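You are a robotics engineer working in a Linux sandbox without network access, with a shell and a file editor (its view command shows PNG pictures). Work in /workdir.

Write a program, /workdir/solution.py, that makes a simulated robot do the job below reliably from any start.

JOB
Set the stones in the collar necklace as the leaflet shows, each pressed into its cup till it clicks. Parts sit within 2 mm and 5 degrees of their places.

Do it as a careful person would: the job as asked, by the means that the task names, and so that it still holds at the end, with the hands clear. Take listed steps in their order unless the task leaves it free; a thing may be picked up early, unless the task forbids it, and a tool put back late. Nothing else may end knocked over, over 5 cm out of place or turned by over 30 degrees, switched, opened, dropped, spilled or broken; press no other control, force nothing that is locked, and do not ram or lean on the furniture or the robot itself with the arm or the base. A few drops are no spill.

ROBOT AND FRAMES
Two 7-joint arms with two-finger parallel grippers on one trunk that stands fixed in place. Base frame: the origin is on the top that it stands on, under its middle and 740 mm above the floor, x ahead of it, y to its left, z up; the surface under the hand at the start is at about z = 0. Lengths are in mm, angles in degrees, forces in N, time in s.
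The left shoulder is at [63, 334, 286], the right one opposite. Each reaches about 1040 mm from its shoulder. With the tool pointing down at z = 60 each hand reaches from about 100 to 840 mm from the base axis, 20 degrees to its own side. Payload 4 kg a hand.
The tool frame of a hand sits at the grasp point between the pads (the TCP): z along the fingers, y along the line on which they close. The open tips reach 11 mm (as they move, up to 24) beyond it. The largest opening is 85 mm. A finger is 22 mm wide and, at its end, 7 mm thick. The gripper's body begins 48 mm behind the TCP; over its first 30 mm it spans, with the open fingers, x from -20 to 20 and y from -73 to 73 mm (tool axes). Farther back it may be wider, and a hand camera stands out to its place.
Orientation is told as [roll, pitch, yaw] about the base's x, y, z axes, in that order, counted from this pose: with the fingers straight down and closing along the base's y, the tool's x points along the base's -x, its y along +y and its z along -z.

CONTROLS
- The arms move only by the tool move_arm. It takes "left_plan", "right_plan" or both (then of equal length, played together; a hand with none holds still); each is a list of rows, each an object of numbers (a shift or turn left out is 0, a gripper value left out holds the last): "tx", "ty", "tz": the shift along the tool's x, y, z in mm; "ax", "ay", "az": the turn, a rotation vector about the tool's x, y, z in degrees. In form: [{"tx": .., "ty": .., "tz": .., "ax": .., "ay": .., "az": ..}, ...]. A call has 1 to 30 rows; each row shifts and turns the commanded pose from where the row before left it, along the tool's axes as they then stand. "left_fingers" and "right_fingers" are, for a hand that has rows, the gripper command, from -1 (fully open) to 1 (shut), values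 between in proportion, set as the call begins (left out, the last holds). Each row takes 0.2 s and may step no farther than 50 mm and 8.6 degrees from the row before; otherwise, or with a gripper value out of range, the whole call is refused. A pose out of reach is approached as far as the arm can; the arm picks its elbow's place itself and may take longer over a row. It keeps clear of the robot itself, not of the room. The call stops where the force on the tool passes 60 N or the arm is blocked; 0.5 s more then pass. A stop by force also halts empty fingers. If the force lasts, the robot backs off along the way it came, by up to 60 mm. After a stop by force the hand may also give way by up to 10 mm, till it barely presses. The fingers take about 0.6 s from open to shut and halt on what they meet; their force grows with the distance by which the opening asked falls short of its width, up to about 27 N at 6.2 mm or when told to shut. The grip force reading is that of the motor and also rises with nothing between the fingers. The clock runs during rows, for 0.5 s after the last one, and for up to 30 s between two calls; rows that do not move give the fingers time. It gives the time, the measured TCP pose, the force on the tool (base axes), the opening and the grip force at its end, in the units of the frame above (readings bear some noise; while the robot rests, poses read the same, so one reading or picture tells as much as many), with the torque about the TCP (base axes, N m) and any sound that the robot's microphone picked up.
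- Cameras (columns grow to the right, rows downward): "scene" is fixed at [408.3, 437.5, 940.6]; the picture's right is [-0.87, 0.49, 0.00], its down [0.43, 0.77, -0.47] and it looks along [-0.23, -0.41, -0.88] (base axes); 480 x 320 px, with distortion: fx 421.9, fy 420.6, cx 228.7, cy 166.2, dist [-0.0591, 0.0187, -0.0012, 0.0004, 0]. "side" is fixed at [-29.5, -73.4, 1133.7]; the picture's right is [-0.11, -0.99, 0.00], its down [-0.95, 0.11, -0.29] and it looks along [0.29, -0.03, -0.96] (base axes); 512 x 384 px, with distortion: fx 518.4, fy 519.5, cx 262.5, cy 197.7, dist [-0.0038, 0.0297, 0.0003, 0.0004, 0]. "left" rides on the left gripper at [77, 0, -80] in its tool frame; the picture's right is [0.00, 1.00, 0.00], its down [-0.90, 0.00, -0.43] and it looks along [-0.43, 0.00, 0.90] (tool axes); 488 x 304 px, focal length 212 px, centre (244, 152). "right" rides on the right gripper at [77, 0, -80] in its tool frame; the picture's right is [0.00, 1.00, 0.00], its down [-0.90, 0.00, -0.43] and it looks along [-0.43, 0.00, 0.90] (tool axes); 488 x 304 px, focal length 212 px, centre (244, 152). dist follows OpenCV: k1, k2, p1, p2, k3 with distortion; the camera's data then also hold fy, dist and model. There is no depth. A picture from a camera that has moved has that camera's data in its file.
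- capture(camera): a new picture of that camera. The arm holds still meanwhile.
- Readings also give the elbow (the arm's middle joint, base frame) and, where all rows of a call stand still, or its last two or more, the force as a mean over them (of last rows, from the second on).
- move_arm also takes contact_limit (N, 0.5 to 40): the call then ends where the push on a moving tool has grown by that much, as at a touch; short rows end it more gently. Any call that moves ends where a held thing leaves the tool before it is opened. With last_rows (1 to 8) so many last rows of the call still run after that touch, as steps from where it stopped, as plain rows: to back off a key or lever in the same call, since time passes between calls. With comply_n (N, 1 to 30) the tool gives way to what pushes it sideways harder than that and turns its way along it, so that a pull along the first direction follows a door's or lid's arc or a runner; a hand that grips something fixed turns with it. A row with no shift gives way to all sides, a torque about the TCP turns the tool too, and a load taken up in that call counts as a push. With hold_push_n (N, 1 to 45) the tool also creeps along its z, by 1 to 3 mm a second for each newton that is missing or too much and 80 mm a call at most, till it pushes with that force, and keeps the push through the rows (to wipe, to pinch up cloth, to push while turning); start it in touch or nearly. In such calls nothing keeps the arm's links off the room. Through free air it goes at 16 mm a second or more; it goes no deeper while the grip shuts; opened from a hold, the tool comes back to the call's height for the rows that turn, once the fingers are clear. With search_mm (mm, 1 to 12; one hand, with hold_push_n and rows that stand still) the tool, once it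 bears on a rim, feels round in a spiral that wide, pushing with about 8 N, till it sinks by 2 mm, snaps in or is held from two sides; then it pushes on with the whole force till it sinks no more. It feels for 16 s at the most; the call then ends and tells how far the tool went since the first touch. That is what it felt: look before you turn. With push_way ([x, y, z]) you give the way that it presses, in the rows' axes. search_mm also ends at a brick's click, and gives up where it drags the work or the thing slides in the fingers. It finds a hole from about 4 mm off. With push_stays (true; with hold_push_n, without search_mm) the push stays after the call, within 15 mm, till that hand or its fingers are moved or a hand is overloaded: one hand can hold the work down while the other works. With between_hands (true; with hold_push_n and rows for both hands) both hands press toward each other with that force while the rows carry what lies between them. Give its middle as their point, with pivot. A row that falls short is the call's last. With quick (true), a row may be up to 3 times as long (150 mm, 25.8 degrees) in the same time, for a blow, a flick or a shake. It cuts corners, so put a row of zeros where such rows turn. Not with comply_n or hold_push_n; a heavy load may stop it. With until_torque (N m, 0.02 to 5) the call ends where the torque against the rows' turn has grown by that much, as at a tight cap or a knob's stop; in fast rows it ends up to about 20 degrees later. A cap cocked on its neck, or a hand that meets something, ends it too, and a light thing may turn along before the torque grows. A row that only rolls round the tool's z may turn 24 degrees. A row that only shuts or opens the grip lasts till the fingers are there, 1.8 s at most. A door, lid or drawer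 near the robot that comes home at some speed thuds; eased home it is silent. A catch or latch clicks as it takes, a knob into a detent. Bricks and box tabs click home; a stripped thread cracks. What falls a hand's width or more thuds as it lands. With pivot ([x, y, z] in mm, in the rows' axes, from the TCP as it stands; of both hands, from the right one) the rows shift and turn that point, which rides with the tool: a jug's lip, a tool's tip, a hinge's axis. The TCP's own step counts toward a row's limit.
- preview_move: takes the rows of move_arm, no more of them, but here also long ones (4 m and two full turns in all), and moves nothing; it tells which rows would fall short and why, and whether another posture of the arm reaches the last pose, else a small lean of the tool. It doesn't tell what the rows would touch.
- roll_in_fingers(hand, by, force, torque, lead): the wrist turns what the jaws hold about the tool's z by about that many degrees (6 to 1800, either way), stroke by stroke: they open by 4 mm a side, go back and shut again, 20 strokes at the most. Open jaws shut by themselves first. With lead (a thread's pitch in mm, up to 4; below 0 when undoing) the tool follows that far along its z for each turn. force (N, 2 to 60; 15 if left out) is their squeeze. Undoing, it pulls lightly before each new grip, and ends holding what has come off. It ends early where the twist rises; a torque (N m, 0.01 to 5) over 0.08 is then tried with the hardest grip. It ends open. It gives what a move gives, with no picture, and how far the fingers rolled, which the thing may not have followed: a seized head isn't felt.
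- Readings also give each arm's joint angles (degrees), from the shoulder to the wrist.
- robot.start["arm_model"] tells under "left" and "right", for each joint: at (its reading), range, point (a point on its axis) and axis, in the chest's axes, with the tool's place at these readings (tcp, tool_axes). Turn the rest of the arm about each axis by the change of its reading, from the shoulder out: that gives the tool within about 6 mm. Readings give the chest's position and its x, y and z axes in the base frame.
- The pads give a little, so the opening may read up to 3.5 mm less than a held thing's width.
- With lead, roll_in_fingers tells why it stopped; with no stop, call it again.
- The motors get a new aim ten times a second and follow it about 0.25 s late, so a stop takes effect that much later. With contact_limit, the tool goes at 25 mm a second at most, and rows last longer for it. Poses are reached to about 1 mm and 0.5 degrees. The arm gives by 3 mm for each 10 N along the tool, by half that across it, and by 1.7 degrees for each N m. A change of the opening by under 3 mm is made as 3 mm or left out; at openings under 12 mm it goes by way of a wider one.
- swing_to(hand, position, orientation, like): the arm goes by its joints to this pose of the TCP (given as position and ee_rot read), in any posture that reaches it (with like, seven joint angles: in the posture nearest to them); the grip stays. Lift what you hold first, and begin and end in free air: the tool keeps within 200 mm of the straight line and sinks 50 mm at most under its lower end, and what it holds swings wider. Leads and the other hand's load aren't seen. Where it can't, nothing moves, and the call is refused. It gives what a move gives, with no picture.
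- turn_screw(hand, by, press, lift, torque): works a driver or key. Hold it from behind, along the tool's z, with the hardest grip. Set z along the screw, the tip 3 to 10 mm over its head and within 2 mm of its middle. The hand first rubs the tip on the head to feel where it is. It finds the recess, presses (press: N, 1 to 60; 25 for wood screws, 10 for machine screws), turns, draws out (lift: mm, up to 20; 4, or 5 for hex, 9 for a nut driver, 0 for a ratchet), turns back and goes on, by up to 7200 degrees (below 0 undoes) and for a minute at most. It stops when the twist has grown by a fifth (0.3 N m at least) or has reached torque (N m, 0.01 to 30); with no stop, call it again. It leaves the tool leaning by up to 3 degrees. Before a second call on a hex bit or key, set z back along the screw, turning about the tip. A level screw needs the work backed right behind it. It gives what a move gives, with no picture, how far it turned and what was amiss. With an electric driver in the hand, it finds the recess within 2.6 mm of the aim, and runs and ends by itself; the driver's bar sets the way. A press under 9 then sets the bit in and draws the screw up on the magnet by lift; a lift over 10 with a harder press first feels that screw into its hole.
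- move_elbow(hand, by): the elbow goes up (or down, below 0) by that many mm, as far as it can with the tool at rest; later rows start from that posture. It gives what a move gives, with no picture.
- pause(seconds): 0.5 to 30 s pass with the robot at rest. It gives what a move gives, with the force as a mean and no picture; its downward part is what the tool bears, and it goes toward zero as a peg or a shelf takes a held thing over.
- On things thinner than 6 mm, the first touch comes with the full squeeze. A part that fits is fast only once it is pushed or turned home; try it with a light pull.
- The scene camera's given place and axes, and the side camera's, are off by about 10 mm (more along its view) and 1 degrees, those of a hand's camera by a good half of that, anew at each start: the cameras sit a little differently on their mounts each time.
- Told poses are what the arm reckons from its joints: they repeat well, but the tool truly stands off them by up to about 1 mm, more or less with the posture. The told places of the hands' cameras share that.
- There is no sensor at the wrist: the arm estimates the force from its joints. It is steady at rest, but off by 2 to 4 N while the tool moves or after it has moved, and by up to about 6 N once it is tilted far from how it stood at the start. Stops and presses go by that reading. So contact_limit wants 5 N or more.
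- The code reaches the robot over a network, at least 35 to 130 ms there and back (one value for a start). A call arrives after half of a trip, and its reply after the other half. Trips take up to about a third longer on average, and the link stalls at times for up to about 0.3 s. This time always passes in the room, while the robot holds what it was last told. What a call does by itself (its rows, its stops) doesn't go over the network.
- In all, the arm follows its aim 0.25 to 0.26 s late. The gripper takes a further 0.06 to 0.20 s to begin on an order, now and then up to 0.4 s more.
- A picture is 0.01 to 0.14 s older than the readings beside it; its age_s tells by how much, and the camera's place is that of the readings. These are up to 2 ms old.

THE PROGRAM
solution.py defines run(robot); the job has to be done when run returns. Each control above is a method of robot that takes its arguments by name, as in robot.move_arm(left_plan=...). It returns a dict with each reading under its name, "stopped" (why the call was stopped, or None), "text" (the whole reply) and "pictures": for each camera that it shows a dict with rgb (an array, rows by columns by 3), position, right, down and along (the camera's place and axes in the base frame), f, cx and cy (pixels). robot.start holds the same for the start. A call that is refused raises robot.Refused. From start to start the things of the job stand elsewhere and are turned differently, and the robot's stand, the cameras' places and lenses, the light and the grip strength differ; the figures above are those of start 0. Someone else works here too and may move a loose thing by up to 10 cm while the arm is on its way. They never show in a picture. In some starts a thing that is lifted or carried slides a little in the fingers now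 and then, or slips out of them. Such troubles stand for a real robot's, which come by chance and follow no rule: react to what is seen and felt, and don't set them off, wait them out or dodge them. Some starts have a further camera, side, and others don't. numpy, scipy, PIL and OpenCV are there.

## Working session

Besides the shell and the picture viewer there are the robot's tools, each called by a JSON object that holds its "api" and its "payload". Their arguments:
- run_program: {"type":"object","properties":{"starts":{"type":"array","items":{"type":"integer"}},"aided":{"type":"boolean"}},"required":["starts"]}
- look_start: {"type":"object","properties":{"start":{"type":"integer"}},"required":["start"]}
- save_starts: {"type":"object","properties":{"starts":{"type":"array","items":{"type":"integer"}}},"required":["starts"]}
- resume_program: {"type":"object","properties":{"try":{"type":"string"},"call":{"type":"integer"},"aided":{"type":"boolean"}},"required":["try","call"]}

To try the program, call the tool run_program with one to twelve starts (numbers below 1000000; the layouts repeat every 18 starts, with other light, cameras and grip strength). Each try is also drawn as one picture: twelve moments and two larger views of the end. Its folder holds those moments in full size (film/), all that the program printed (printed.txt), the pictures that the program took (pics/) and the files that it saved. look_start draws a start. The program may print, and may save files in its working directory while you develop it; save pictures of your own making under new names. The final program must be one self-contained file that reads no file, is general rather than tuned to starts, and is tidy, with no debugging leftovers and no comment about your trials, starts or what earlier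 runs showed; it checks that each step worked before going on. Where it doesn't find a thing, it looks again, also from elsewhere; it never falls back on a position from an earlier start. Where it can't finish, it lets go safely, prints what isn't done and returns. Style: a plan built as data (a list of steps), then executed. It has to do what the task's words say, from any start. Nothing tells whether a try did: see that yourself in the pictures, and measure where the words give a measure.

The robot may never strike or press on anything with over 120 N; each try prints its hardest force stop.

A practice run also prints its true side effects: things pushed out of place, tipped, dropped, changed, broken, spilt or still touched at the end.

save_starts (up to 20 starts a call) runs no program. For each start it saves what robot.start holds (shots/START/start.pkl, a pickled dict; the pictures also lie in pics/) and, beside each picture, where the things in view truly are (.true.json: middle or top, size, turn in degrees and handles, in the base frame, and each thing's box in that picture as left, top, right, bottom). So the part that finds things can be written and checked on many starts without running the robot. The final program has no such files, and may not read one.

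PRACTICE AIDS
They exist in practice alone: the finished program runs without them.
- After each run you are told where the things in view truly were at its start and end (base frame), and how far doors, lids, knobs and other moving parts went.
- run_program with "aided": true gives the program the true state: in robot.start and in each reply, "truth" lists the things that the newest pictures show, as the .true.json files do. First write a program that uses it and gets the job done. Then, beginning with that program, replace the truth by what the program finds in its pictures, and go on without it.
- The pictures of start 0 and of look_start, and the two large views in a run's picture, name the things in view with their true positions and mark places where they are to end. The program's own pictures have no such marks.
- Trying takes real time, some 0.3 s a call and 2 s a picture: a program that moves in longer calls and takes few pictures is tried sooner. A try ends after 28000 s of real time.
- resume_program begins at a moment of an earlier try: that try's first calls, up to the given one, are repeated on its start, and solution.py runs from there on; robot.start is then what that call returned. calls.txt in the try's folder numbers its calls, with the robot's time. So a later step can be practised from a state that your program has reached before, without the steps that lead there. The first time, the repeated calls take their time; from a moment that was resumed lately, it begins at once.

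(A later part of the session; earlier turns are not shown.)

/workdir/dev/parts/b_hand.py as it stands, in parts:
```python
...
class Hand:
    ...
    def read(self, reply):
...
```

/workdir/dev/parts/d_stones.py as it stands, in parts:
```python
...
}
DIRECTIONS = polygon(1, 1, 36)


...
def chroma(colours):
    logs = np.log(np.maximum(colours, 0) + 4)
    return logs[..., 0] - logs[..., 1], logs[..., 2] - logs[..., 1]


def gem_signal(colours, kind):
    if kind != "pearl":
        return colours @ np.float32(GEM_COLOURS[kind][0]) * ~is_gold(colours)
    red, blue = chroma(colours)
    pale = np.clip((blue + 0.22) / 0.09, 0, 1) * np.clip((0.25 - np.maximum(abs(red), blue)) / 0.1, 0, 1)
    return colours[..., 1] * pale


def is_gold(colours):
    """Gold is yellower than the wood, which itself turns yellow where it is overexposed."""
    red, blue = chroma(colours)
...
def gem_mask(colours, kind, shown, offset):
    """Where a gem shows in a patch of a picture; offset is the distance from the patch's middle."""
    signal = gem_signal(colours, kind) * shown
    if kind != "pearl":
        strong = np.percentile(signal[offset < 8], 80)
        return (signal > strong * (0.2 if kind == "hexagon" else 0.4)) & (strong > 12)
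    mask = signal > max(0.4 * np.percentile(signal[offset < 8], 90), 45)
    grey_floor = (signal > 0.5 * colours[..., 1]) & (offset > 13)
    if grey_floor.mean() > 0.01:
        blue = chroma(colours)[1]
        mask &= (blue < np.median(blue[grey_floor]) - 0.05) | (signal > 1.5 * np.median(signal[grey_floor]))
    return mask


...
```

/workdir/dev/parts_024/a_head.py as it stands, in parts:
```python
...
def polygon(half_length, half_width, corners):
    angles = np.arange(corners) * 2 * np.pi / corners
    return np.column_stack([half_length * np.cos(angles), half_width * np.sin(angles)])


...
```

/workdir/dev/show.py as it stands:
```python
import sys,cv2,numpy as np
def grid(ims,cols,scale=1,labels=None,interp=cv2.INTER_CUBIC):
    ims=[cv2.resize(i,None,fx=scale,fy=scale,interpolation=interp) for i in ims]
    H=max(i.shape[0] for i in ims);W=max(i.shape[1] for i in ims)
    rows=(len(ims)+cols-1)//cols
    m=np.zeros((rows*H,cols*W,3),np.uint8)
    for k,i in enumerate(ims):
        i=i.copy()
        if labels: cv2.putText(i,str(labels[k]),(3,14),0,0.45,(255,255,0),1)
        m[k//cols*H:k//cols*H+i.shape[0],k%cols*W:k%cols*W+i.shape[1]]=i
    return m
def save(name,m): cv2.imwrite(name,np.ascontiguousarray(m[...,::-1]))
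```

```bash
cd /workdir; cat dev/parts/f_job.py
```

```text
# ------------------------------------------------------------------------------------------------
# Doing the job
# ------------------------------------------------------------------------------------------------

CLOSE_LOOK, WIDE_LOOK, FAR_LOOK, LOOK_OPENING = 140.0, 225.0, 300.0, 50.0
FAIR_FIT = 0.6          # the largest misfit at which it is known how a stone lies
ATTEMPTS = 12
# Where to try for the cup's opening, along and across the fingers' width.
HOPS = [(0, 0, 0), (1.6, 0, 0), (-1.6, 0, 0), (0.8, 1.4, 0), (-0.8, -1.4, 0), (0.8, -1.4, 0), (-0.8, 1.4, 0),
        (3.2, 0, 0), (-3.2, 0, 0)]


class Job:
    def __init__(self, robot):
        self.hands = [Hand(robot, side) for side in ("left", "right")]
        self.hand = self.hands[0]
        self.cups = [Cup(step, kind, np.array([u, v, RIM_Z])) for step, kind, u, v in LEAFLET]
        self.board = None
        self.stones = []        # the loose stones that have been seen
        self.carried = None     # the stone in the fingers, with its transfer
        self.begun = False      # whether a stone has been handled
        self.troubled = False

    def room(self, wanted=None):
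        return Room(self.board, self.stones, wanted)

    def empty_cups(self):
        return [cup for cup in self.cups if not cup.filled]

    def all_found(self):
        return len(self.stones) >= len(self.empty_cups())

    def lacks(self, kind):
        """Whether fewer stones of this kind are known to lie round the pad than are still to be set."""
        known = [stone for stone in self.stones if stone.kind == kind and not stone.on_pad]
        return len(known) < sum(cup.kind == kind for cup in self.empty_cups())

    def forget(self, place, radius, but=None):
        """Strike the stones at a place off the list."""
        self.stones = [stone for stone in self.stones
                       if stone is but or np.linalg.norm((stone.middle - place)[:2]) > radius]

    # Getting ready

    def find_necklace(self):
        hand = self.hand
        for x, y in ((330, -80), (330, 80), (290, -220), (400, -80)):
            hand.move(*hand.route(tool_pose((x, y, 260), 180)), opening=FULL_OPENING)
            score, necklace = match_necklace(hand.look(), self.cups, np.array([x - 70.0, y]), 160, range(0, 360, 5))
            if score > 0.55:
                return necklace
        raise Trouble("the necklace wasn't found")

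    def calibrate(self, hand):
        """Find the camera's mount from the cups, seen from all round, and the height by a touch."""
        self.use(hand)
        hand.mount, sighted = np.zeros(6), []
        necklace = self.board.frame if self.board else self.find_necklace()
        twists = sorted((60, 130, 200, 280), reverse=bool(hand.polar(hand.goal)[3] > 180))
        for twist, aside in zip(twists + [165, 95, 240], itertools.cycle((55, -55))):
            middle = necklace(NECKLACE_MIDDLE)
            yaw = bearing(middle - hand.shoulder) + twist
            way = hand.route(tool_pose(middle + about_z(yaw) @ [20, aside, 125], yaw))
            if not hand.can_follow(way):
                continue
            hand.move(*way, opening=FULL_OPENING)
            view = hand.look()
            yaws = bearing(necklace.R[:, 0]) + np.arange(-4, 5)
            if not sighted:
                guess_mount(view, self.cups, middle, yaws)
            _, seen = match_necklace(view, self.cups, middle, 30, yaws)
            sightings = sight_cups(view, seen, self.cups, 3.0)
            if len(sightings) >= 2:
                sighted.append((view, sightings))
                hand.mount, necklace, _ = adjust(sighted, necklace)
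            if len(sighted) >= 4:
                break
        else:
            raise Trouble("the cups can't be made out")
        views = [view for view, _ in sighted]
        self.feel_height(necklace([20, 0, PAD_Z]))
        for view in views:
            view.refresh()
        sighted = [(view, sight_cups(view, necklace, self.cups) or old) for view, old in sighted]
        hand.mount, necklace, misses = adjust(sighted, necklace)
        say('calibrated', hand.side, hand.mount, hand.bias, necklace.p, bearing(necklace.R[:, 0]), misses)  # DBG
        if misses > 1.5:
            raise Trouble("the camera can't be calibrated")
        self.board = self.board or Board(necklace, self.cups)
        hand.bias += necklace(NECKLACE_MIDDLE) - self.board.frame(NECKLACE_MIDDLE)
        for view in views:
            view.refresh()
        hand.white = self.board.mat_colour(views)
        for view in views:
            self.note(view)

    def feel_height(self, point):
        hand, z = self.hand, point[2] + tip_reach(0)
        above = tool_pose(with_z(point[:2], TRAVEL_Z), bearing(point - hand.shoulder) + 180)
        hand.move(*hand.route(above), above.at_height(z + 6), opening=0)
        for _ in range(3):
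            if hand.move(above.at_height(z - 4), step=2, contact=5) and abs(hand.pose.p[2] - z) < 2.5:
                hand.bias[2] += hand.pose.p[2] - z
                break
        hand.move(above)

    def use(self, hand):
        if hand is not self.hand:
            say('switch to', hand.side)  # DBG
            self.retire()
            self.hand.park()
            self.hand = hand
        hand.unpark()

    def retire(self):
        """Bring the working hand upright and high over the open middle of the table."""
        hand = self.hand
        twist = np.clip(hand.polar(hand.goal)[3], 80, 280)
        point = np.array([330.0, 30.0 * hand.outward, 220.0])
        pose = tool_pose(point, bearing(point - hand.shoulder) + twist)
        if not self.travel(pose):
            hand.move(hand.goal.at_height(max(hand.goal.p[2], 150)))
            hand.swing(pose)

    def travel(self, end, opening=None, then=(), wanted=None):
        """Go to a pose by a clear way, if there is one and the arm can go on along another."""
        hand = self.hand
        way = self.room(wanted).way(hand, hand.goal, end, opening or hand.opening)
        say('   no way', hand.polar(hand.goal), hand.polar(end)) if way is None else 0  # DBG
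        if way is None or not hand.can_follow([*way, *then]):
            return False
        hand.move(*way, opening=opening)
        return True

    # Finding stones

    def view_of(self, point, distance, unlike=None):
        """Take a picture of a place; None if there is nowhere to look from."""
        opening = FULL_OPENING if distance > CLOSE_LOOK else LOOK_OPENING
        for hand in sorted(self.hands, key=lambda hand: hand.parked):
            poses = viewpoints(hand, point, distance, self.room(), unlike)
            if poses:
                self.use(hand)
            for pose in poses[:9:2]:
                if self.travel(pose, opening):
                    return hand.look()
        return None

    def look_at(self, point, distance, unlike=None):
        view = self.view_of(point, distance, unlike)
        if view is not None:
            self.note(view)
        return view

    def note(self, view):
        """Bring the necklace's pose and the list of loose stones up to date with a picture."""
        self.board.follow(view)
        self.board.mask(view)
        seen = spot_stones(view, self.board, pearls_on_necklace=self.begun and self.lacks("pearl"))
        for stone in list(self.stones):
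            match = min(seen, key=lambda other: np.linalg.norm(other.middle - stone.middle), default=None)
            if match is not None and np.linalg.norm((match.middle - stone.middle)[:2]) < 14:
                seen.remove(match)
                if stone.pose is None:
                    stone.kind, stone.middle = match.kind or stone.kind, match.middle
            elif view.covers(stone.middle, 16) and np.linalg.norm(view.camera.p - stone.middle) < 200:
                if stone.on_pad or not Sighting(view, stone.middle, stone.kind or "pearl").outlines:
                    self.stones.remove(stone)
        self.stones += seen
        [say('  stray', stone.kind, stone.middle, truth_near(stone.middle)) for stone in seen if stone.on_pad]  # DBG

    def search(self, near, enough, unseen=None):
        """Look over the table, outward from a place, till enough has been found; what is left unseen."""
        if unseen is None:
            grid = level_grid(range(0, 480, 40), range(-490, 360, 40), MAT_Z).reshape(-1, 3)
            unseen = [point for point in grid if self.board.in_reach(point)]
        while unseen and not enough():
            target = min(unseen, key=lambda point: np.linalg.norm(point - near))
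            patch = [point for point in unseen if np.linalg.norm(point - target) < 100]
            view = self.look_at(np.mean(patch, axis=0), WIDE_LOOK)
            unseen = [point for point in unseen if point is not target and not (view and view.covers(point))]
            say('  searched', np.mean(patch, axis=0), len(unseen), len(self.stones))  # DBG
        return unseen

    def measure(self, stone, view):
        """Fit the stone to this picture and those before; tell whether that is enough to take it."""
        kinds = {cup.kind for cup in self.empty_cups()}
        if stone.kind in kinds - {"pearl"}:     # glare on gold can pass for a pearl
            kinds = {stone.kind}
        for views in (stone.views[-2:] + [view], stone.views[-1:] + [view], [view])[max(0, 2 - len(stone.views)):]:
            result = measure_stone(views, stone.middle, kinds, self.board)
            say('  fit', stone.kind, len(views), result and (result[0], result[1](MIDDLE), result[1].tilt, bearing(result[1].R[:, 0]), result[2]), truth_near(stone.middle))  # DBG
            if result is not None and (result[2] < FAIR_FIT or (stone.on_pad and len(views) > 1)):
                kind, stone.pose, stone.misfit = result
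                stone.middle, stone.views = stone.pose(MIDDLE), views
                self.forget(stone.middle, 11, but=stone)
                plain = stone.pose.tilt < 1 and stone.misfit < 0.3 and not stone.on_pad
                if plain or len(views) > 1:
                    stone.kind = kind
                return plain or len(views) > 1
        stone.pose, stone.views = None, [view]
        return False

    def examine(self, stone):
        """Look at a stone from close by till it is known how it lies; forget it if that fails."""
        stone.views = []
        for _ in range(4):
            view = self.look_at(stone.middle, CLOSE_LOOK, unlike=stone.views[-1] if stone.views else None)
            if view is None or stone not in self.stones:
                break
            if self.measure(stone, view):
                return True
        self.stones = [other for other in self.stones if other is not stone]
        return False

    def find(self, kind):
        """A loose stone of this kind, or one that lies on the pad or in the way, measured from close by."""
        def candidates():
            strays = [stone for stone in self.stones if (stone.on_pad or stone.in_the_way) and stone.failures < 4]
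            others = {cup.kind for cup in self.empty_cups()} - {kind}
            return strays or [stone for stone in self.stones if stone.kind not in others]

        unseen = None
        for _ in range(2 * len(self.cups)):
            unseen = self.search(self.hand.goal.p, candidates, unseen)
            if not candidates():
                break
            stone = min(candidates(), key=lambda stone: (stone.kind != kind, stone.failures,
                                                         np.linalg.norm(stone.middle - self.hand.goal.p)))
            if self.examine(stone) and stone in candidates():
                return stone
        raise Trouble(f"no loose {kind} stone was found")

    # Moving stones

    def transfers(self, stone, cup):
        """What can be done with a stone: set it, else turn it gem up, else move it to a better place."""
        aims = ["shift", "rescue"]
        if stone.pose.tilt > 12:
            aims.insert(0, "turn")
        elif stone.pose.tilt < 1 and stone.kind == cup.kind:
            aims.insert(0, "set")
        if stone.misfit >= FAIR_FIT or stone.failures > 2:
            aims.reverse()
        for aim in aims:
            transfers = plan_transfers(stone, aim, cup if aim == "set" else None, self.hands, self.room(stone))
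            say('  plan', aim, [(t.hand.side[0], round(t.cost, 1), round(t.hand.polar(t.pick)[5]), round(t.hand.polar(t.pick)[3])) for t in transfers[:6]], len(transfers))  # DBG
            yield from sorted(transfers, key=lambda transfer: transfer.hand is not transfers[0].hand)

    def approach(self, stone, cup):
        """Choose a transfer and hover over the stone, looking till the hand stands right for it."""
        for _ in range(5):
            for transfer in self.transfers(stone, cup):
                pick, put = transfer.pick, transfer.put
                onward = self.room(stone).way(transfer.hand, pick, put.shifted(HOVER * UP), transfer.width)
                if onward is None:
                    continue
                if transfer.hand is self.hand and hovers(self.hand, pick):
                    if self.hand.can_follow([pick, *onward, put]):
                        return transfer
                    continue
                self.use(transfer.hand)
                if self.travel(pick.shifted(HOVER * UP), LOOK_OPENING, [pick, *onward, put], wanted=stone):
                    break
            else:
                for other in self.stones:
                    other.in_the_way = 0 < np.linalg.norm(other.middle - stone.middle) < 40
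                raise Trouble(f"there is no way to take the {stone.kind} stone")
            view = self.hand.look()
            self.note(view)
            if stone not in self.stones or not self.measure(stone, view):
                raise Trouble("the stone doesn't lie as it did")
        raise Trouble("the stone can't be measured well")

    def take(self, stone, transfer, slack=PICK_SLACK):
        hand, pick = self.hand, transfer.pick
        self.begun = True
        hand.move(pick.shifted(16 * UP), step=10, opening=transfer.width + slack)
        lead = hand.make_up(pick.p + 16 * UP)
        for _ in range(2):
            if not hand.move(pick.shifted(lead), step=3, contact=7) or hand.pose.p[2] < pick.p[2] + 1.0:
                break
        else:
            raise Trouble("a finger came down on something")
        hand.grip(0)
        say('  took', hand.pose.p - pick.p, 'gap', hand.opening, transfer.width, 'held', transfer.held.p, 'pitch', hand.polar(pick)[5], hand.polar(transfer.put)[5], hand.joints)  # DBG
        self.stones.remove(stone)
        self.carried = stone, transfer
        transfer.held = transfer.held.shifted(hand.pose.local(pick.p) * [1, 0, 1])
        if hand.opening < 6 or (transfer.cup and not -2.0 < hand.opening - transfer.width < 1.6):
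            raise Trouble("the fingers didn't close on the stone's band")

    def carry(self, pose):
        if not self.travel(pose):
            raise Trouble("there is no way to carry the stone")
        if self.hand.opening < 6:
            raise Trouble("the stone has left the fingers")

    def let_go(self):
        """Open a little and lift the fingers off the stone; the stone, where it was left."""
        (stone, transfer), hand = self.carried, self.hand
        middle = hand.pose(transfer.held(MIDDLE))
        hand.grip(max(hand.opening, transfer.width) + PUT_SLACK)
        self.carried = None
        self.stones.append(Stone(stone.kind, middle, failures=-1))
        hand.move(hand.goal.shifted(18 * UP), step=6)
        return self.stones[-1]

    def put_down(self, put):
        self.carry(put.shifted(10 * UP))
        self.hand.move(put.shifted(-0.7 * UP), step=2, pushing=True)
        say('  put', self.hand.pose.p - put.p, self.hand.force, self.hand.joints)  # DBG
        self.let_go()

    def aim_at_cup(self, transfer):
        """Look at the cup from over it; the tool's pose that seats the held stone there."""
        cup, put = transfer.cup, transfer.put
        ahead = unit(put.R[:, 0] * [1, 1, 0])
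        for back in (20, 38, 55):
            self.carry(put.shifted(HOVER * UP - (back + max(0, 25 * put.R[2, 0])) * ahead))
            view = self.hand.look()
            middle = self.board.follow(view).get(cup)
            say('  hover cup', None if middle is None else (middle - self.board.frame(cup.place)), 'true', truth_in_hand(view), transfer.held([0, 0, 6]))  # DBG
            VIEWS[-1].update(held=(transfer.held.p, transfer.held.R), kind=cup.kind)  # DBG
            if middle is not None:
                stone = put @ transfer.held
                spin = wrap(bearing(self.board.necklace.R[:, 0]) - bearing(stone.R[:, 0]), SYMMETRY[cup.kind])
                return Pose(with_z(middle[:2], SEATED_Z), about_z(spin) @ stone.R) @ transfer.held.inverse()
        self.board.lost = True
        raise Trouble("the cup can't be made out")

    def seat(self, transfer):
        """Lower the stone into its cup; where it bears on the rim, try again a little aside."""
        hand, heights = self.hand, {}
        put = self.aim_at_cup(transfer)
        put = EXPERIMENT(self, put)  # DBG
        hand.move(put.shifted(18 * UP), put.shifted(6 * UP), step=20)
        lead = hand.make_up(put.p + 6 * UP) * [1, 1, 0]
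        say('  above', about_z(yaw_and_lean(put.R)[0]).T @ (hand.pose.p - put.p))  # DBG
        for hop in HOPS + [None]:
            if hop is None:     # back to the middle of the lowest places
                hop = tuple(np.mean([key for key in heights if heights[key] < min(heights.values()) + 0.5], axis=0))
            heights[hop] = hand.probe(put.shifted(lead + about_z(yaw_and_lean(put.R)[0]) @ hop))
            say('  seat', hop, about_z(yaw_and_lean(put.R)[0]).T @ (hand.pose.p - put.p), hand.force)  # DBG
            if hand.snapped or heights[hop] < max(0.7, max(heights.values()) - 1.2):
                hand.move(hand.goal.at_height(hand.pose.p[2]), pushing=True)
                return
            if heights[hop] > 7:
                break
        raise Trouble("the stone doesn't sink into its cup")

    def press(self, stone):
        """Press the stone with the shut fingertips, if it sits low in its cup, till it snaps in."""
        hand, top = self.hand, pressing_pose(stone.middle, self.hand.goal)
        hand.move(top.shifted(10 * UP), opening=0)
        unloaded = hand.force
        height = hand.probe(top)
        say('  top', top.local(hand.pose.p) * [1, 1, -1], hand.force, hand.opening)  # DBG
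        if -2.5 < height < 1.0:
            hand.press(top, unloaded)
        hand.move(top.shifted(12 * UP), pushing=True)

    def free_hand(self):
        """Lift the hand and lay down what it may still hold."""
        hand = self.hand
        hand.move(hand.goal.at_height(max(hand.goal.p[2], TRAVEL_Z)), step=20)
        if self.carried is not None and hand.opening >= 6:
            stone, transfer = self.carried
            pitch = hand.polar(transfer.pick)[5]
            put = completed(replace(transfer, pick=hand.goal, cup=None), stone.kind, pitch, self.room()).put
            if put is None:
                raise Trouble("there is no place to lay the stone down")
            self.put_down(put)
        self.carried = None

    def recover(self):
        """After a trouble, free the hand and look where it was for a stone that has gone astray."""
        carried, place = self.carried, with_z(self.hand.pose.p[:2], PAD_Z)
        self.free_hand()
        self.troubled = False
        if carried is not None and self.board.lost:
            view = self.view_of(self.board.necklace(NECKLACE_MIDDLE), FAR_LOOK)
            if view is not None:
                self.board.relocate(view)
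        if carried is not None:
            view = self.look_at(place, WIDE_LOOK)
            if not self.all_found():
                self.look_at(place, WIDE_LOOK, unlike=view)
            self.search(place, self.all_found)

    # The steps of the plan

    def advance(self, cup):
        """Bring a stone into the cup, or one move nearer to it."""
        stone = self.find(cup.kind)
        stone.failures += 1
        transfer = self.approach(stone, cup)
        self.take(stone, transfer)
        if transfer.cup is None:
            self.put_down(transfer.put)
            return
        self.hand.snapped = False
        try:
            self.seat(transfer)
            seated = self.hand.goal
            stone = self.let_go()
            self.press(stone)
        finally:
            if self.hand.snapped:
                cup.filled = True
                self.forget(self.board.necklace(cup.place), 8)
        if not cup.filled:
            self.take(stone, replace(transfer, pick=seated.shifted(0.5 * UP), cup=None), PUT_SLACK)
            raise Trouble("the stone didn't snap in and was taken out")

    def fill(self, cup):
        for _ in range(5):
            if not cup.filled:
                self.advance(cup)
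        if not cup.filled:
            raise Trouble("the stone doesn't come to lie ready for setting")

    def check(self, step):
        """Look over the necklace, and fill anew any cup up to this step whose bare floor shows."""
        cups = [cup for cup in self.cups if cup.step <= step]
        unseen = [cup for cup in cups if cup.step == step]
        for _ in range(2):
            view = self.view_of(self.board.necklace([cup.place for cup in unseen]).mean(axis=0), WIDE_LOOK)
            if view is None:
                break
            self.board.follow(view)
            seen = [cup for cup in cups if view.covers(self.board.necklace(cup.place))]
            for cup in seen:
                cup.filled = cup.filled and not is_bare(view, self.board.necklace, cup)
            unseen = [cup for cup in unseen if cup not in seen]
            say('  check', step, len(seen), len(unseen), [cup.filled for cup in seen])  # DBG
            if not unseen:
                break
        for cup in cups:
            self.fill(cup)

    def plan(self):
        """The steps of the job, as (name, action, arguments)."""
        steps = [("park the right arm", self.hands[1].park, ())]
        steps += [(f"calibrate the {hand.side} camera", self.calibrate, (hand,)) for hand in self.hands]
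        steps += [("find the stones", self.search, (OPEN_MIDDLE, self.all_found))]
        for step, cups in itertools.groupby(self.cups, key=lambda cup: cup.step):
            steps += [(f"step {step}, set {cup.kind}", self.fill, (cup,)) for cup in cups]
            steps += [(f"step {step}, check", self.check, (step,))]
        return steps

    def carry_out(self, name, action, arguments):
        """Try a step till it has worked, clearing up after each trouble; tell whether it did."""
        say('CUP' if action == self.fill else 'STEP', name.split()[-1])  # DBG
        for _ in range(ATTEMPTS):
            try:
                if self.troubled:
                    self.recover()
                action(*arguments)
                return True
            except (Trouble, np.linalg.LinAlgError) as trouble:
                print(f"Trouble at \"{name}\": {trouble}.")
                self.troubled = True
        return False

    def finish(self):
        """Leave nothing in the fingers, and the hand clear of the work."""
        self.free_hand()
        if self.board is not None:
            self.retire()


def run(robot):
    robot = Logged(robot)  # DBG
    job = Job(robot)
    JOB[0] = job  # DBG
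    steps = job.plan()
    while steps and job.carry_out(*steps[0]):
        steps.pop(0)
    job.troubled = False
    job.carry_out("clear the hand", job.finish, ())
    print("Not done: " + "; ".join(name for name, _, _ in steps) + "." if steps else "All stones are set.")
```

```bash
cd /workdir/dev; cat t30.py; cat t31.py; cat debug.py | head -120
```

```text
from data import *
R=pickle.load(open('pearls.pkl','rb'))
def mk(o):
    v=View.__new__(View); v.rgb=o['rgb']; v.hand=FakeHand(0,0); v.hand.white=o['white']; v.camera=Pose(*o['cam']); v.focal=o['f']; v.middle=o['c']
    v.free=v.beside_stones=v.beside_necklace=o['free'].astype(np.float32); return v
def score(o):
    v=mk(o); s=Sighting(v,o['P'],'pearl')
    if not s.outlines: return 9,9,s
    pose,c=refine([s],SHAPES['pearl'],lambda x:Pose(o['P']-MIDDLE+[x[0],x[1],0],np.eye(3)),2)
    return c,np.linalg.norm(pose(MIDDLE)-o['P']),s
if __name__=='__main__':
    S=[score(o)[:2] for o in R]; S=np.array(S)
    print('misfit',np.histogram(S[:,0],[0,.1,.2,.3,.45,.6,1,5,10])[0],'err',np.histogram(S[:,1],[0,1,1.5,2,2.5,3,5,10])[0])
    ims=[];lab=[]
    for i in np.argsort(-S[:,0])[:24]:
        c,e,s=score(R[i]); col,gem,gold=s.debug; im=np.clip(col,0,255).astype(np.uint8).copy()
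        for m,k in ((gem,(0,0,255)),(gold,(255,0,0))): cv2.drawContours(im,cv2.findContours(m.astype(np.uint8),0,1)[0],-1,k,1)
        ims.append(im); lab.append(f"{R[i]['run'][-2:]}#{R[i]['tag']} {c:.2f} {e:.1f}")
    save('o.png',grid(ims,8,1,lab))
from t30 import *
A=[]
for o in R:
    if o['P'][2]>10: continue
    s=Sighting(mk(o),o['P'],'pearl'); col=s.debug[0]; st=np.arange(-24,24,.25); off=np.hypot(*np.meshgrid(st,st))
    red,blue=chroma(col); ring=(off>12)&(off<18)&(col.sum(-1)>30); core=off<3
    A.append((np.median(red[ring]),np.median(blue[ring]),np.median(red[core]),np.median(blue[core]),np.median(col[ring][:,1]),np.median(col[core][:,1]),int(o['run'][-2:])))
A=np.array(A); q=[0,1,5,25,50,75,95,99,100]
for n,x in (('wood red',A[:,0]),('wood blue',A[:,1]),('pearl red',A[:,2]),('pearl blue',A[:,3]),('d red',A[:,2]-A[:,0]),('d blue',A[:,3]-A[:,1]),('ratio',A[:,5]/A[:,4])): print(n,np.percentile(x,q))
print(A[np.argsort(A[:,3])[:14]])
print(A[np.argsort(A[:,3]-A[:,1])[:8]])


import pickle, time
JOB=[None]; LOG=[]; LAST=[None]; TRUTH=[[]]; NCALL=[0]; VIEWS=[]; T0=time.time()
def fmt(x):
    if isinstance(x,np.ndarray): return '['+' '.join(f'{v:.1f}' if abs(v)>=10 else f'{v:.2f}' for v in x.ravel())+']'
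    if isinstance(x,(float,np.floating)): return f'{x:.2f}'
    if isinstance(x,(tuple,list)): return '('+' '.join(fmt(v) for v in x)+')'
    return str(x)
DBGF=[None]; TIMES={}
def say(*a):
    if DBGF[0] is None: DBGF[0]=open('dbg.txt','w') if 'data' not in __import__('sys').modules else __import__('sys').stdout
    _print(f'#{NCALL[0]}',*[fmt(x) for x in a],flush=True,file=DBGF[0])
import builtins; _print=builtins.print
if 'data' not in __import__('sys').modules:
    def print(*a):
        say('PRINT',*a)
        if 'Trouble at' not in str(a[0]): _print(*a)
def truth_near(p):
    T=[t for t in TRUTH[0] if 'stone' in t['name']]
    if not T: return ''
    t=min(T,key=lambda t:np.linalg.norm(t['centre']-p)); return f"T:{t['name'][:4]} {t['centre']} y{t['yaw']} t{t['tilt']}"
def truth_in_hand(view):
    T=[t for t in TRUTH[0] if 'stone' in t['name']]
    if not T: return ''
    t=min(T,key=lambda t:np.linalg.norm(t['centre']-view.tool([0,0,20]))); return view.tool.local(t['centre']),t['tilt']
class Logged:
    def __init__(s,r): s.r=r; s.start=r.start; s.Refused=r.Refused
    def __getattr__(s,n):
        def f(**k):
            t=time.time(); rep=getattr(s.r,n)(**k); NCALL[0]+=1; LAST[0]=rep; TIMES.setdefault(n+'_search'*('search_mm' in k),[]).append(time.time()-t)
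            if rep.get('truth') is not None and n=='capture': TRUTH[0]=rep['truth']
            if rep.get('stopped') and 'as much as' not in rep['stopped']: say('   STOP',rep['stopped'][:90],rep['left_wrist_force'],rep['right_wrist_force'],rep['left_joint angles'],rep['right_joint angles'])
            if rep.get('heard') and 'snap' not in str(rep['heard']): say('   HEARD',rep['heard'])
            return rep
        return f
_look=Hand.look
def look(h):
    rep=h.robot.capture(camera=h.side); v=View(h,rep['pictures'][h.side])
    pic=dict(rep['pictures'][h.side]); pic['rgb']=cv2.imencode('.png',pic['rgb'])[1]
    VIEWS.append(dict(tag=NCALL[0],side=h.side,pic=pic,told=(h.told.p,h.told.R),opening=h.opening,truth=rep.get('truth'),joints=h.joints))
    if JOB[0] and JOB[0].board: b=JOB[0].board; VIEWS[-1].update(necklace=(b.necklace.p,b.necklace.R),filled=[c.filled for c in b.cups])
    return v
Hand.look=look
def dump(job):
    say('real time',time.time()-T0,'cpu',time.process_time(),[(k,len(v),round(sum(v))) for k,v in TIMES.items()])
    pickle.dump(dict(log=VIEWS,err=LOG,hands={h.side:(h.mount,h.bias,job.board.frame.p,job.board.frame.R,h.white) for h in job.hands if job.board is not None}),open('log.pkl','wb'))
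def EXPERIMENT(job,put): return put

_run=run
def run(robot):
    try: _run(robot)
    finally: dump(JOB[0])
```

```bash
cd /workdir/dev; cat data.py | head -60; time python t30.py
```

```text
import pickle,glob,sys,numpy as np,cv2,re
sys.path.insert(0,'/workdir/dev')
from show import *
np.set_printoptions(suppress=True,linewidth=200,precision=2)
for f in sorted(glob.glob('/workdir/dev/parts/[a-z]_*.py')): exec(compile(open(f).read(),f,'exec'))
exec(open('/workdir/dev/debug.py').read())
class FakeHand:
    def __init__(s,mount,bias): s.mount,s.bias=mount,bias
def cups_at(run):
    L=[(int(l.split()[0][1:])) for l in open(f'/workdir/runs/{run}/dbg.txt') if ' CUP ' in l]
    return lambda tag:sum(t<tag for t in L)-1
def new_cups(n=0): return [Cup(st,k,np.array([u,v,RIM_Z]),i<n) for i,(st,k,u,v) in enumerate(LEAFLET)]
def load(run,keep=None):
    d=pickle.load(open(f'/workdir/runs/{run}/log.pkl','rb')); out=[]; which=cups_at(run)
    for e in d['log']:
        if e['side'] not in d['hands'] or (keep and not keep(e)): continue
        m,b,bp,bR,*w=d['hands'][e['side']]
        if e['pic']['rgb'].ndim<3: e['pic']['rgb']=cv2.imdecode(e['pic']['rgb'],1)
        h=FakeHand(m,b); h.white=w[0] if w else None; h.told=Pose(*e['told']); h.opening=e['opening']
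        v=View(h,e['pic']); v.tag=e['tag']; v.truth=e['truth']; v.run=run; v.side=e['side']; v.e=e; out.append(v)
        v.board=Board(Pose(bp,bR),new_cups(max(0,which(v.tag))))
        if e.get('necklace'):
            v.board.necklace=Pose(*e['necklace'])
            for c,fl in zip(v.board.cups,e['filled']): c.filled=fl
    return out
misfit [398  88  11   4   1   5   1   0] err [339 130  32   6   0   1   0]
real	0m5.499s
user	0m4.899s
sys	0m0.983s
```

View /workdir/dev/o.png

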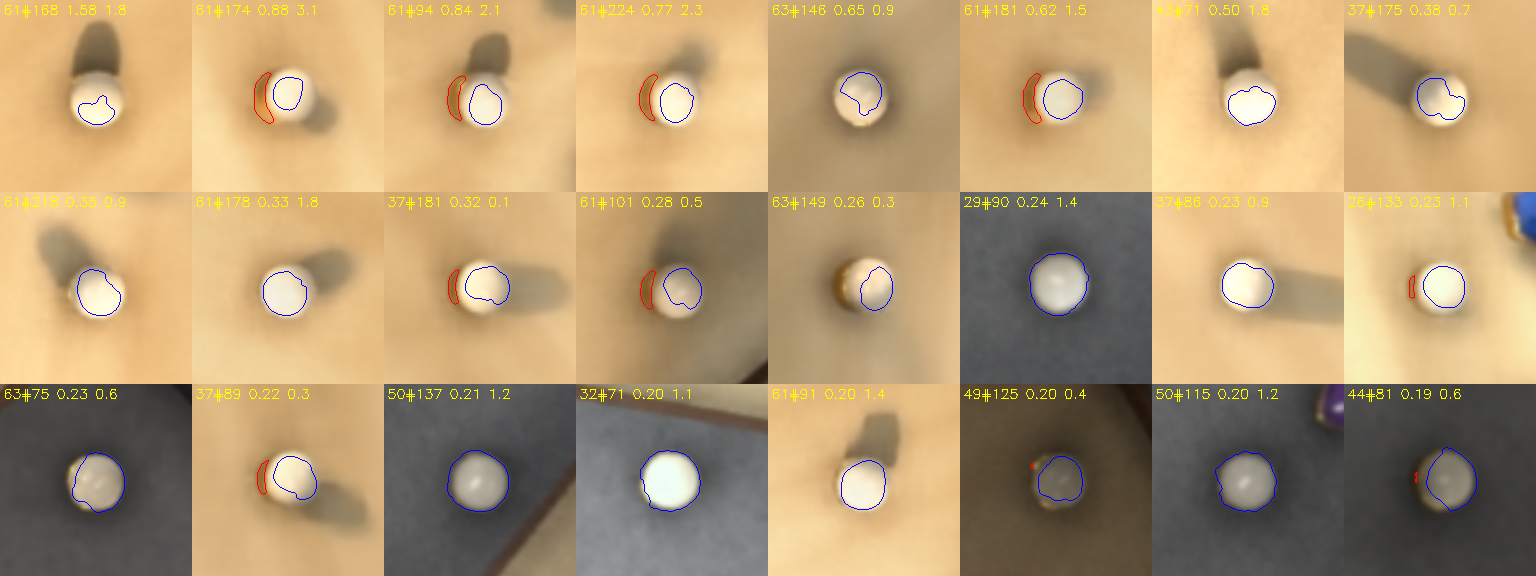

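```bash
cd /workdir/dev; cp -r parts parts_025; python - <<'E'
p='parts/d_stones.py'; s=open(p).read()
old='''    signal = gem_signal(colours, kind) * shown
    if kind != "pearl":
        strong = np.percentile(signal[offset < 8], 80)
        return (signal > strong * (0.2 if kind == "hexagon" else 0.4)) & (strong > 12)
    mask ='''
new='''    if kind != "pearl":
        signal = gem_signal(colours, kind) * shown
        strong = np.percentile(signal[offset < 8], 80)
        return (signal > strong * (0.2 if kind == "hexagon" else 0.4)) & (strong > 12)
    around = np.median(chroma(colours[(offset > 12) & (offset < 18)])[1])
    warmth = np.clip(WOOD_BLUE - around, 0, 0.15)       # of sunlight, beyond the wood's own
    colours = colours * np.exp(np.float32([-0.6, 0, 1]) * warmth).astype(np.float32)
    signal = gem_signal(colours, kind) * shown
    mask ='''
assert old in s
s=s.replace(old,new).replace('DIRECTIONS = polygon(1, 1, 36)\n','WOOD_BLUE = -0.25       # the table\'s blue chroma in the light that makes the mat grey\nDIRECTIONS = polygon(1, 1, 36)\n')
open(p,'w').write(s)
E
python t30.py
```

```text
misfit [422  81   4   1   0   0   0   0] err [355 122  29   2   0   0   0]
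```

View /workdir/dev/o.png

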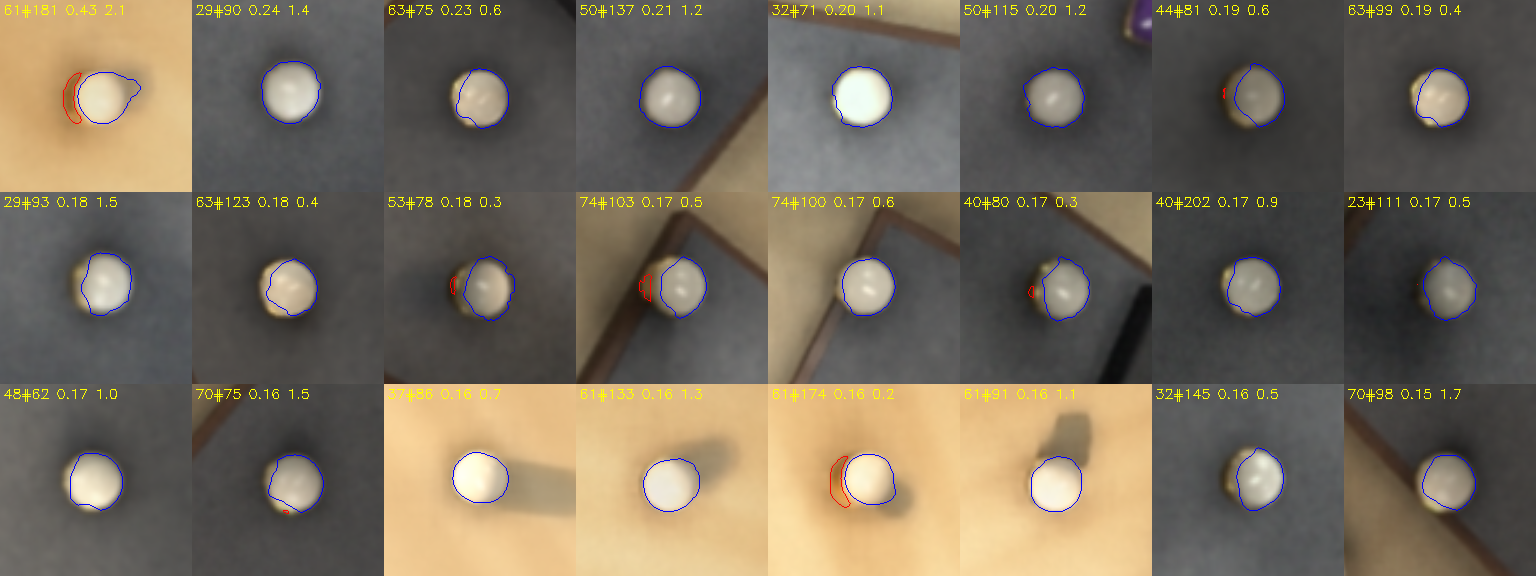

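```bash
cd /workdir/dev; grep -l spot_stones t*.py; cat t28.py; cat t29.py; ls /workdir/runs | tail -80 | tr '\n' ' '
```

```text
t1.py
t10.py
t28.py
t8.py
t9.py
from data import *
V=load('025_start61',lambda e:e['tag'] in (66,72,75,94,171,174))
ims=[]
for v in V:
    im=v.rgb.copy(); v.board.mask(v); print(v.tag,v.hand.white)
    for s in spot_stones(v,v.board,False):
        p=v.pixels(s.middle); cv2.putText(im,str(s.kind)[:4],(int(p[0])+12,int(p[1])),0,0.4,(255,255,0),1)
    ims.append(im)
save('o.png',grid(ims,3))
# all pearl fits with truth
from data import *
out=[]
for d in sorted(glob.glob('/workdir/runs/02[01345]_start*')):
    run=d.split('/')[-1]; tags={}
    for l in open(d+'/dbg.txt'):
        m=re.search(r'#(\d+)\s+fit \w+ (\d) .*T:pear \[(.*?)\] y([-\d.]+) t(\d+)',l)
        if m and m[5]=='0': tags[int(m[1])]=np.array(eval(m[3]))
    for v in load(run,lambda e:e['tag'] in tags):
        P=tags[v.tag]-[0,0,0.8]; c=np.round(v.pixels(P)).astype(int)
        if not v.covers(P,4) or np.linalg.norm(v.camera.p-P)>200 or P[2]>20: continue
        v.board.mask(v); v.P=P; v.e=None; v.truth=None
        cut=lambda im:cv2.copyMakeBorder(im,64,64,64,64,cv2.BORDER_CONSTANT)[c[1]:c[1]+128,c[0]:c[0]+128].copy()
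        out.append(dict(run=run,tag=v.tag,P=P,rgb=cut(v.rgb),free=cut(v.free).astype(np.uint8),white=v.hand.white,cam=(v.camera.p,v.camera.R),f=v.focal,c=v.middle-c+64,board=(v.board.frame.p,v.board.frame.R)))
print(len(out)); pickle.dump(out,open('pearls.pkl','wb'))
013_start13 013_start3 013_start4 013_start6 013_start7 013_start9 014_start0 015_start0 016_start0 017_start0 018_start0 019_start0 019_start1 019_start13 019_start15 019_start2 019_start3 019_start8 019_start9 020_start22 020_start23 020_start24 020_start25 020_start26 020_start28 020_start29 020_start30 020_start32 020_start33 020_start34 020_start35 021_start26 021_start28 021_start33 021_start35 021_start36 021_start37 021_start38 021_start40 021_start42 021_start44 021_start48 021_start50 022_start48 023_start36 023_start37 023_start39 023_start40 023_start41 023_start43 023_start45 023_start47 023_start49 023_start51 023_start52 023_start53 024_start54 024_start55 024_start56 024_start58 024_start59 024_start60 024_start62 024_start64 024_start66 024_start67 024_start68 024_start69 025_start57 025_start61 025_start63 025_start65 025_start70 025_start71 025_start73 025_start74 025_start76 025_start78 025_start85 025_start87 
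```

```bash
cd /workdir/dev; cat t10.py; cat t10s.py
```

```text
# spotting statistics over logged views: misses and false finds
from t6 import *
import collections,os
ims.clear(); labs.clear()
runs=[os.path.basename(r) for r in sorted(glob.glob('../runs/019_*')+glob.glob('../runs/020_*')) if os.path.exists(r+'/log.pkl')]
runs=runs[int(sys.argv[1])::int(sys.argv[2])]; rec=[]
for r in runs:
    for v in load(r,lambda e:e['tag']>15 and 'held' not in e and e['tag']<330):
        b=v.board; b.follow(v); b.mask(v); S=spot_stones(v,b,True)
        T=[t for t in v.truth if 'stone' in t['name']]
        for t in T:
            P=np.array(t['centre'],float)
            if t['centre'][2]!=30 and v.covers(P,16) and sample(v.beside_stones,v.pixels(P[None]))[0]>0.5:
                m=[s for s in S if np.linalg.norm((s.middle-P)[:2])<14]
                k=t['name'].split()[0]; d=np.linalg.norm(P-v.camera.p)
                if not m or (m[0].kind not in (k,None)): rec.append(('miss' if not m else 'kind',r,v.tag,k,t['tilt'],round(d),fmt(P),crop(v,P,24,0.4)))
                else: rec.append(('ok',r,v.tag,k,t['tilt'],round(d),fmt(P),None))
        for s in S:
            if not any(np.linalg.norm((s.middle-t['centre'])[:2])<14 and t['centre'][2]!=30 for t in T):
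                rec.append(('false',r,v.tag,s.kind,0,round(np.linalg.norm(s.middle-v.camera.p)),fmt(s.middle),crop(v,s.middle,24,0.4)))
pickle.dump(rec,open(f'spot{sys.argv[1]}.pkl','wb'))
from data import *
import collections
rec=sum((pickle.load(open(f'spot{i}.pkl','rb')) for i in (0,1)),[])
print(sorted(collections.Counter((x[0],str(x[3]),'near' if x[5]<200 else 'far') for x in rec).items()))
R=[x for x in rec if x[0] in sys.argv[1].split(',')]
seen=collections.Counter(); Q=[]
for x in R:
    key=(x[1],x[3],tuple(np.round(np.array(x[6][1:-1].split(),float)/15))); seen[key]+=1
    if seen[key]<=int(sys.argv[2]): Q.append(x)
Q=Q[:84]
save('a.png',grid([np.clip(x[7],0,255).astype('u1') for x in Q],14,0.95,[f'{x[1][9:]}.{x[2]} {str(x[3])[:2]}{x[5]}' for x in Q]))
print(len(R),len(Q),[(x[1][9:],x[2],x[6]) for x in Q if x[0]=='false' and float(x[6][1:-1].split()[2])<22])
```

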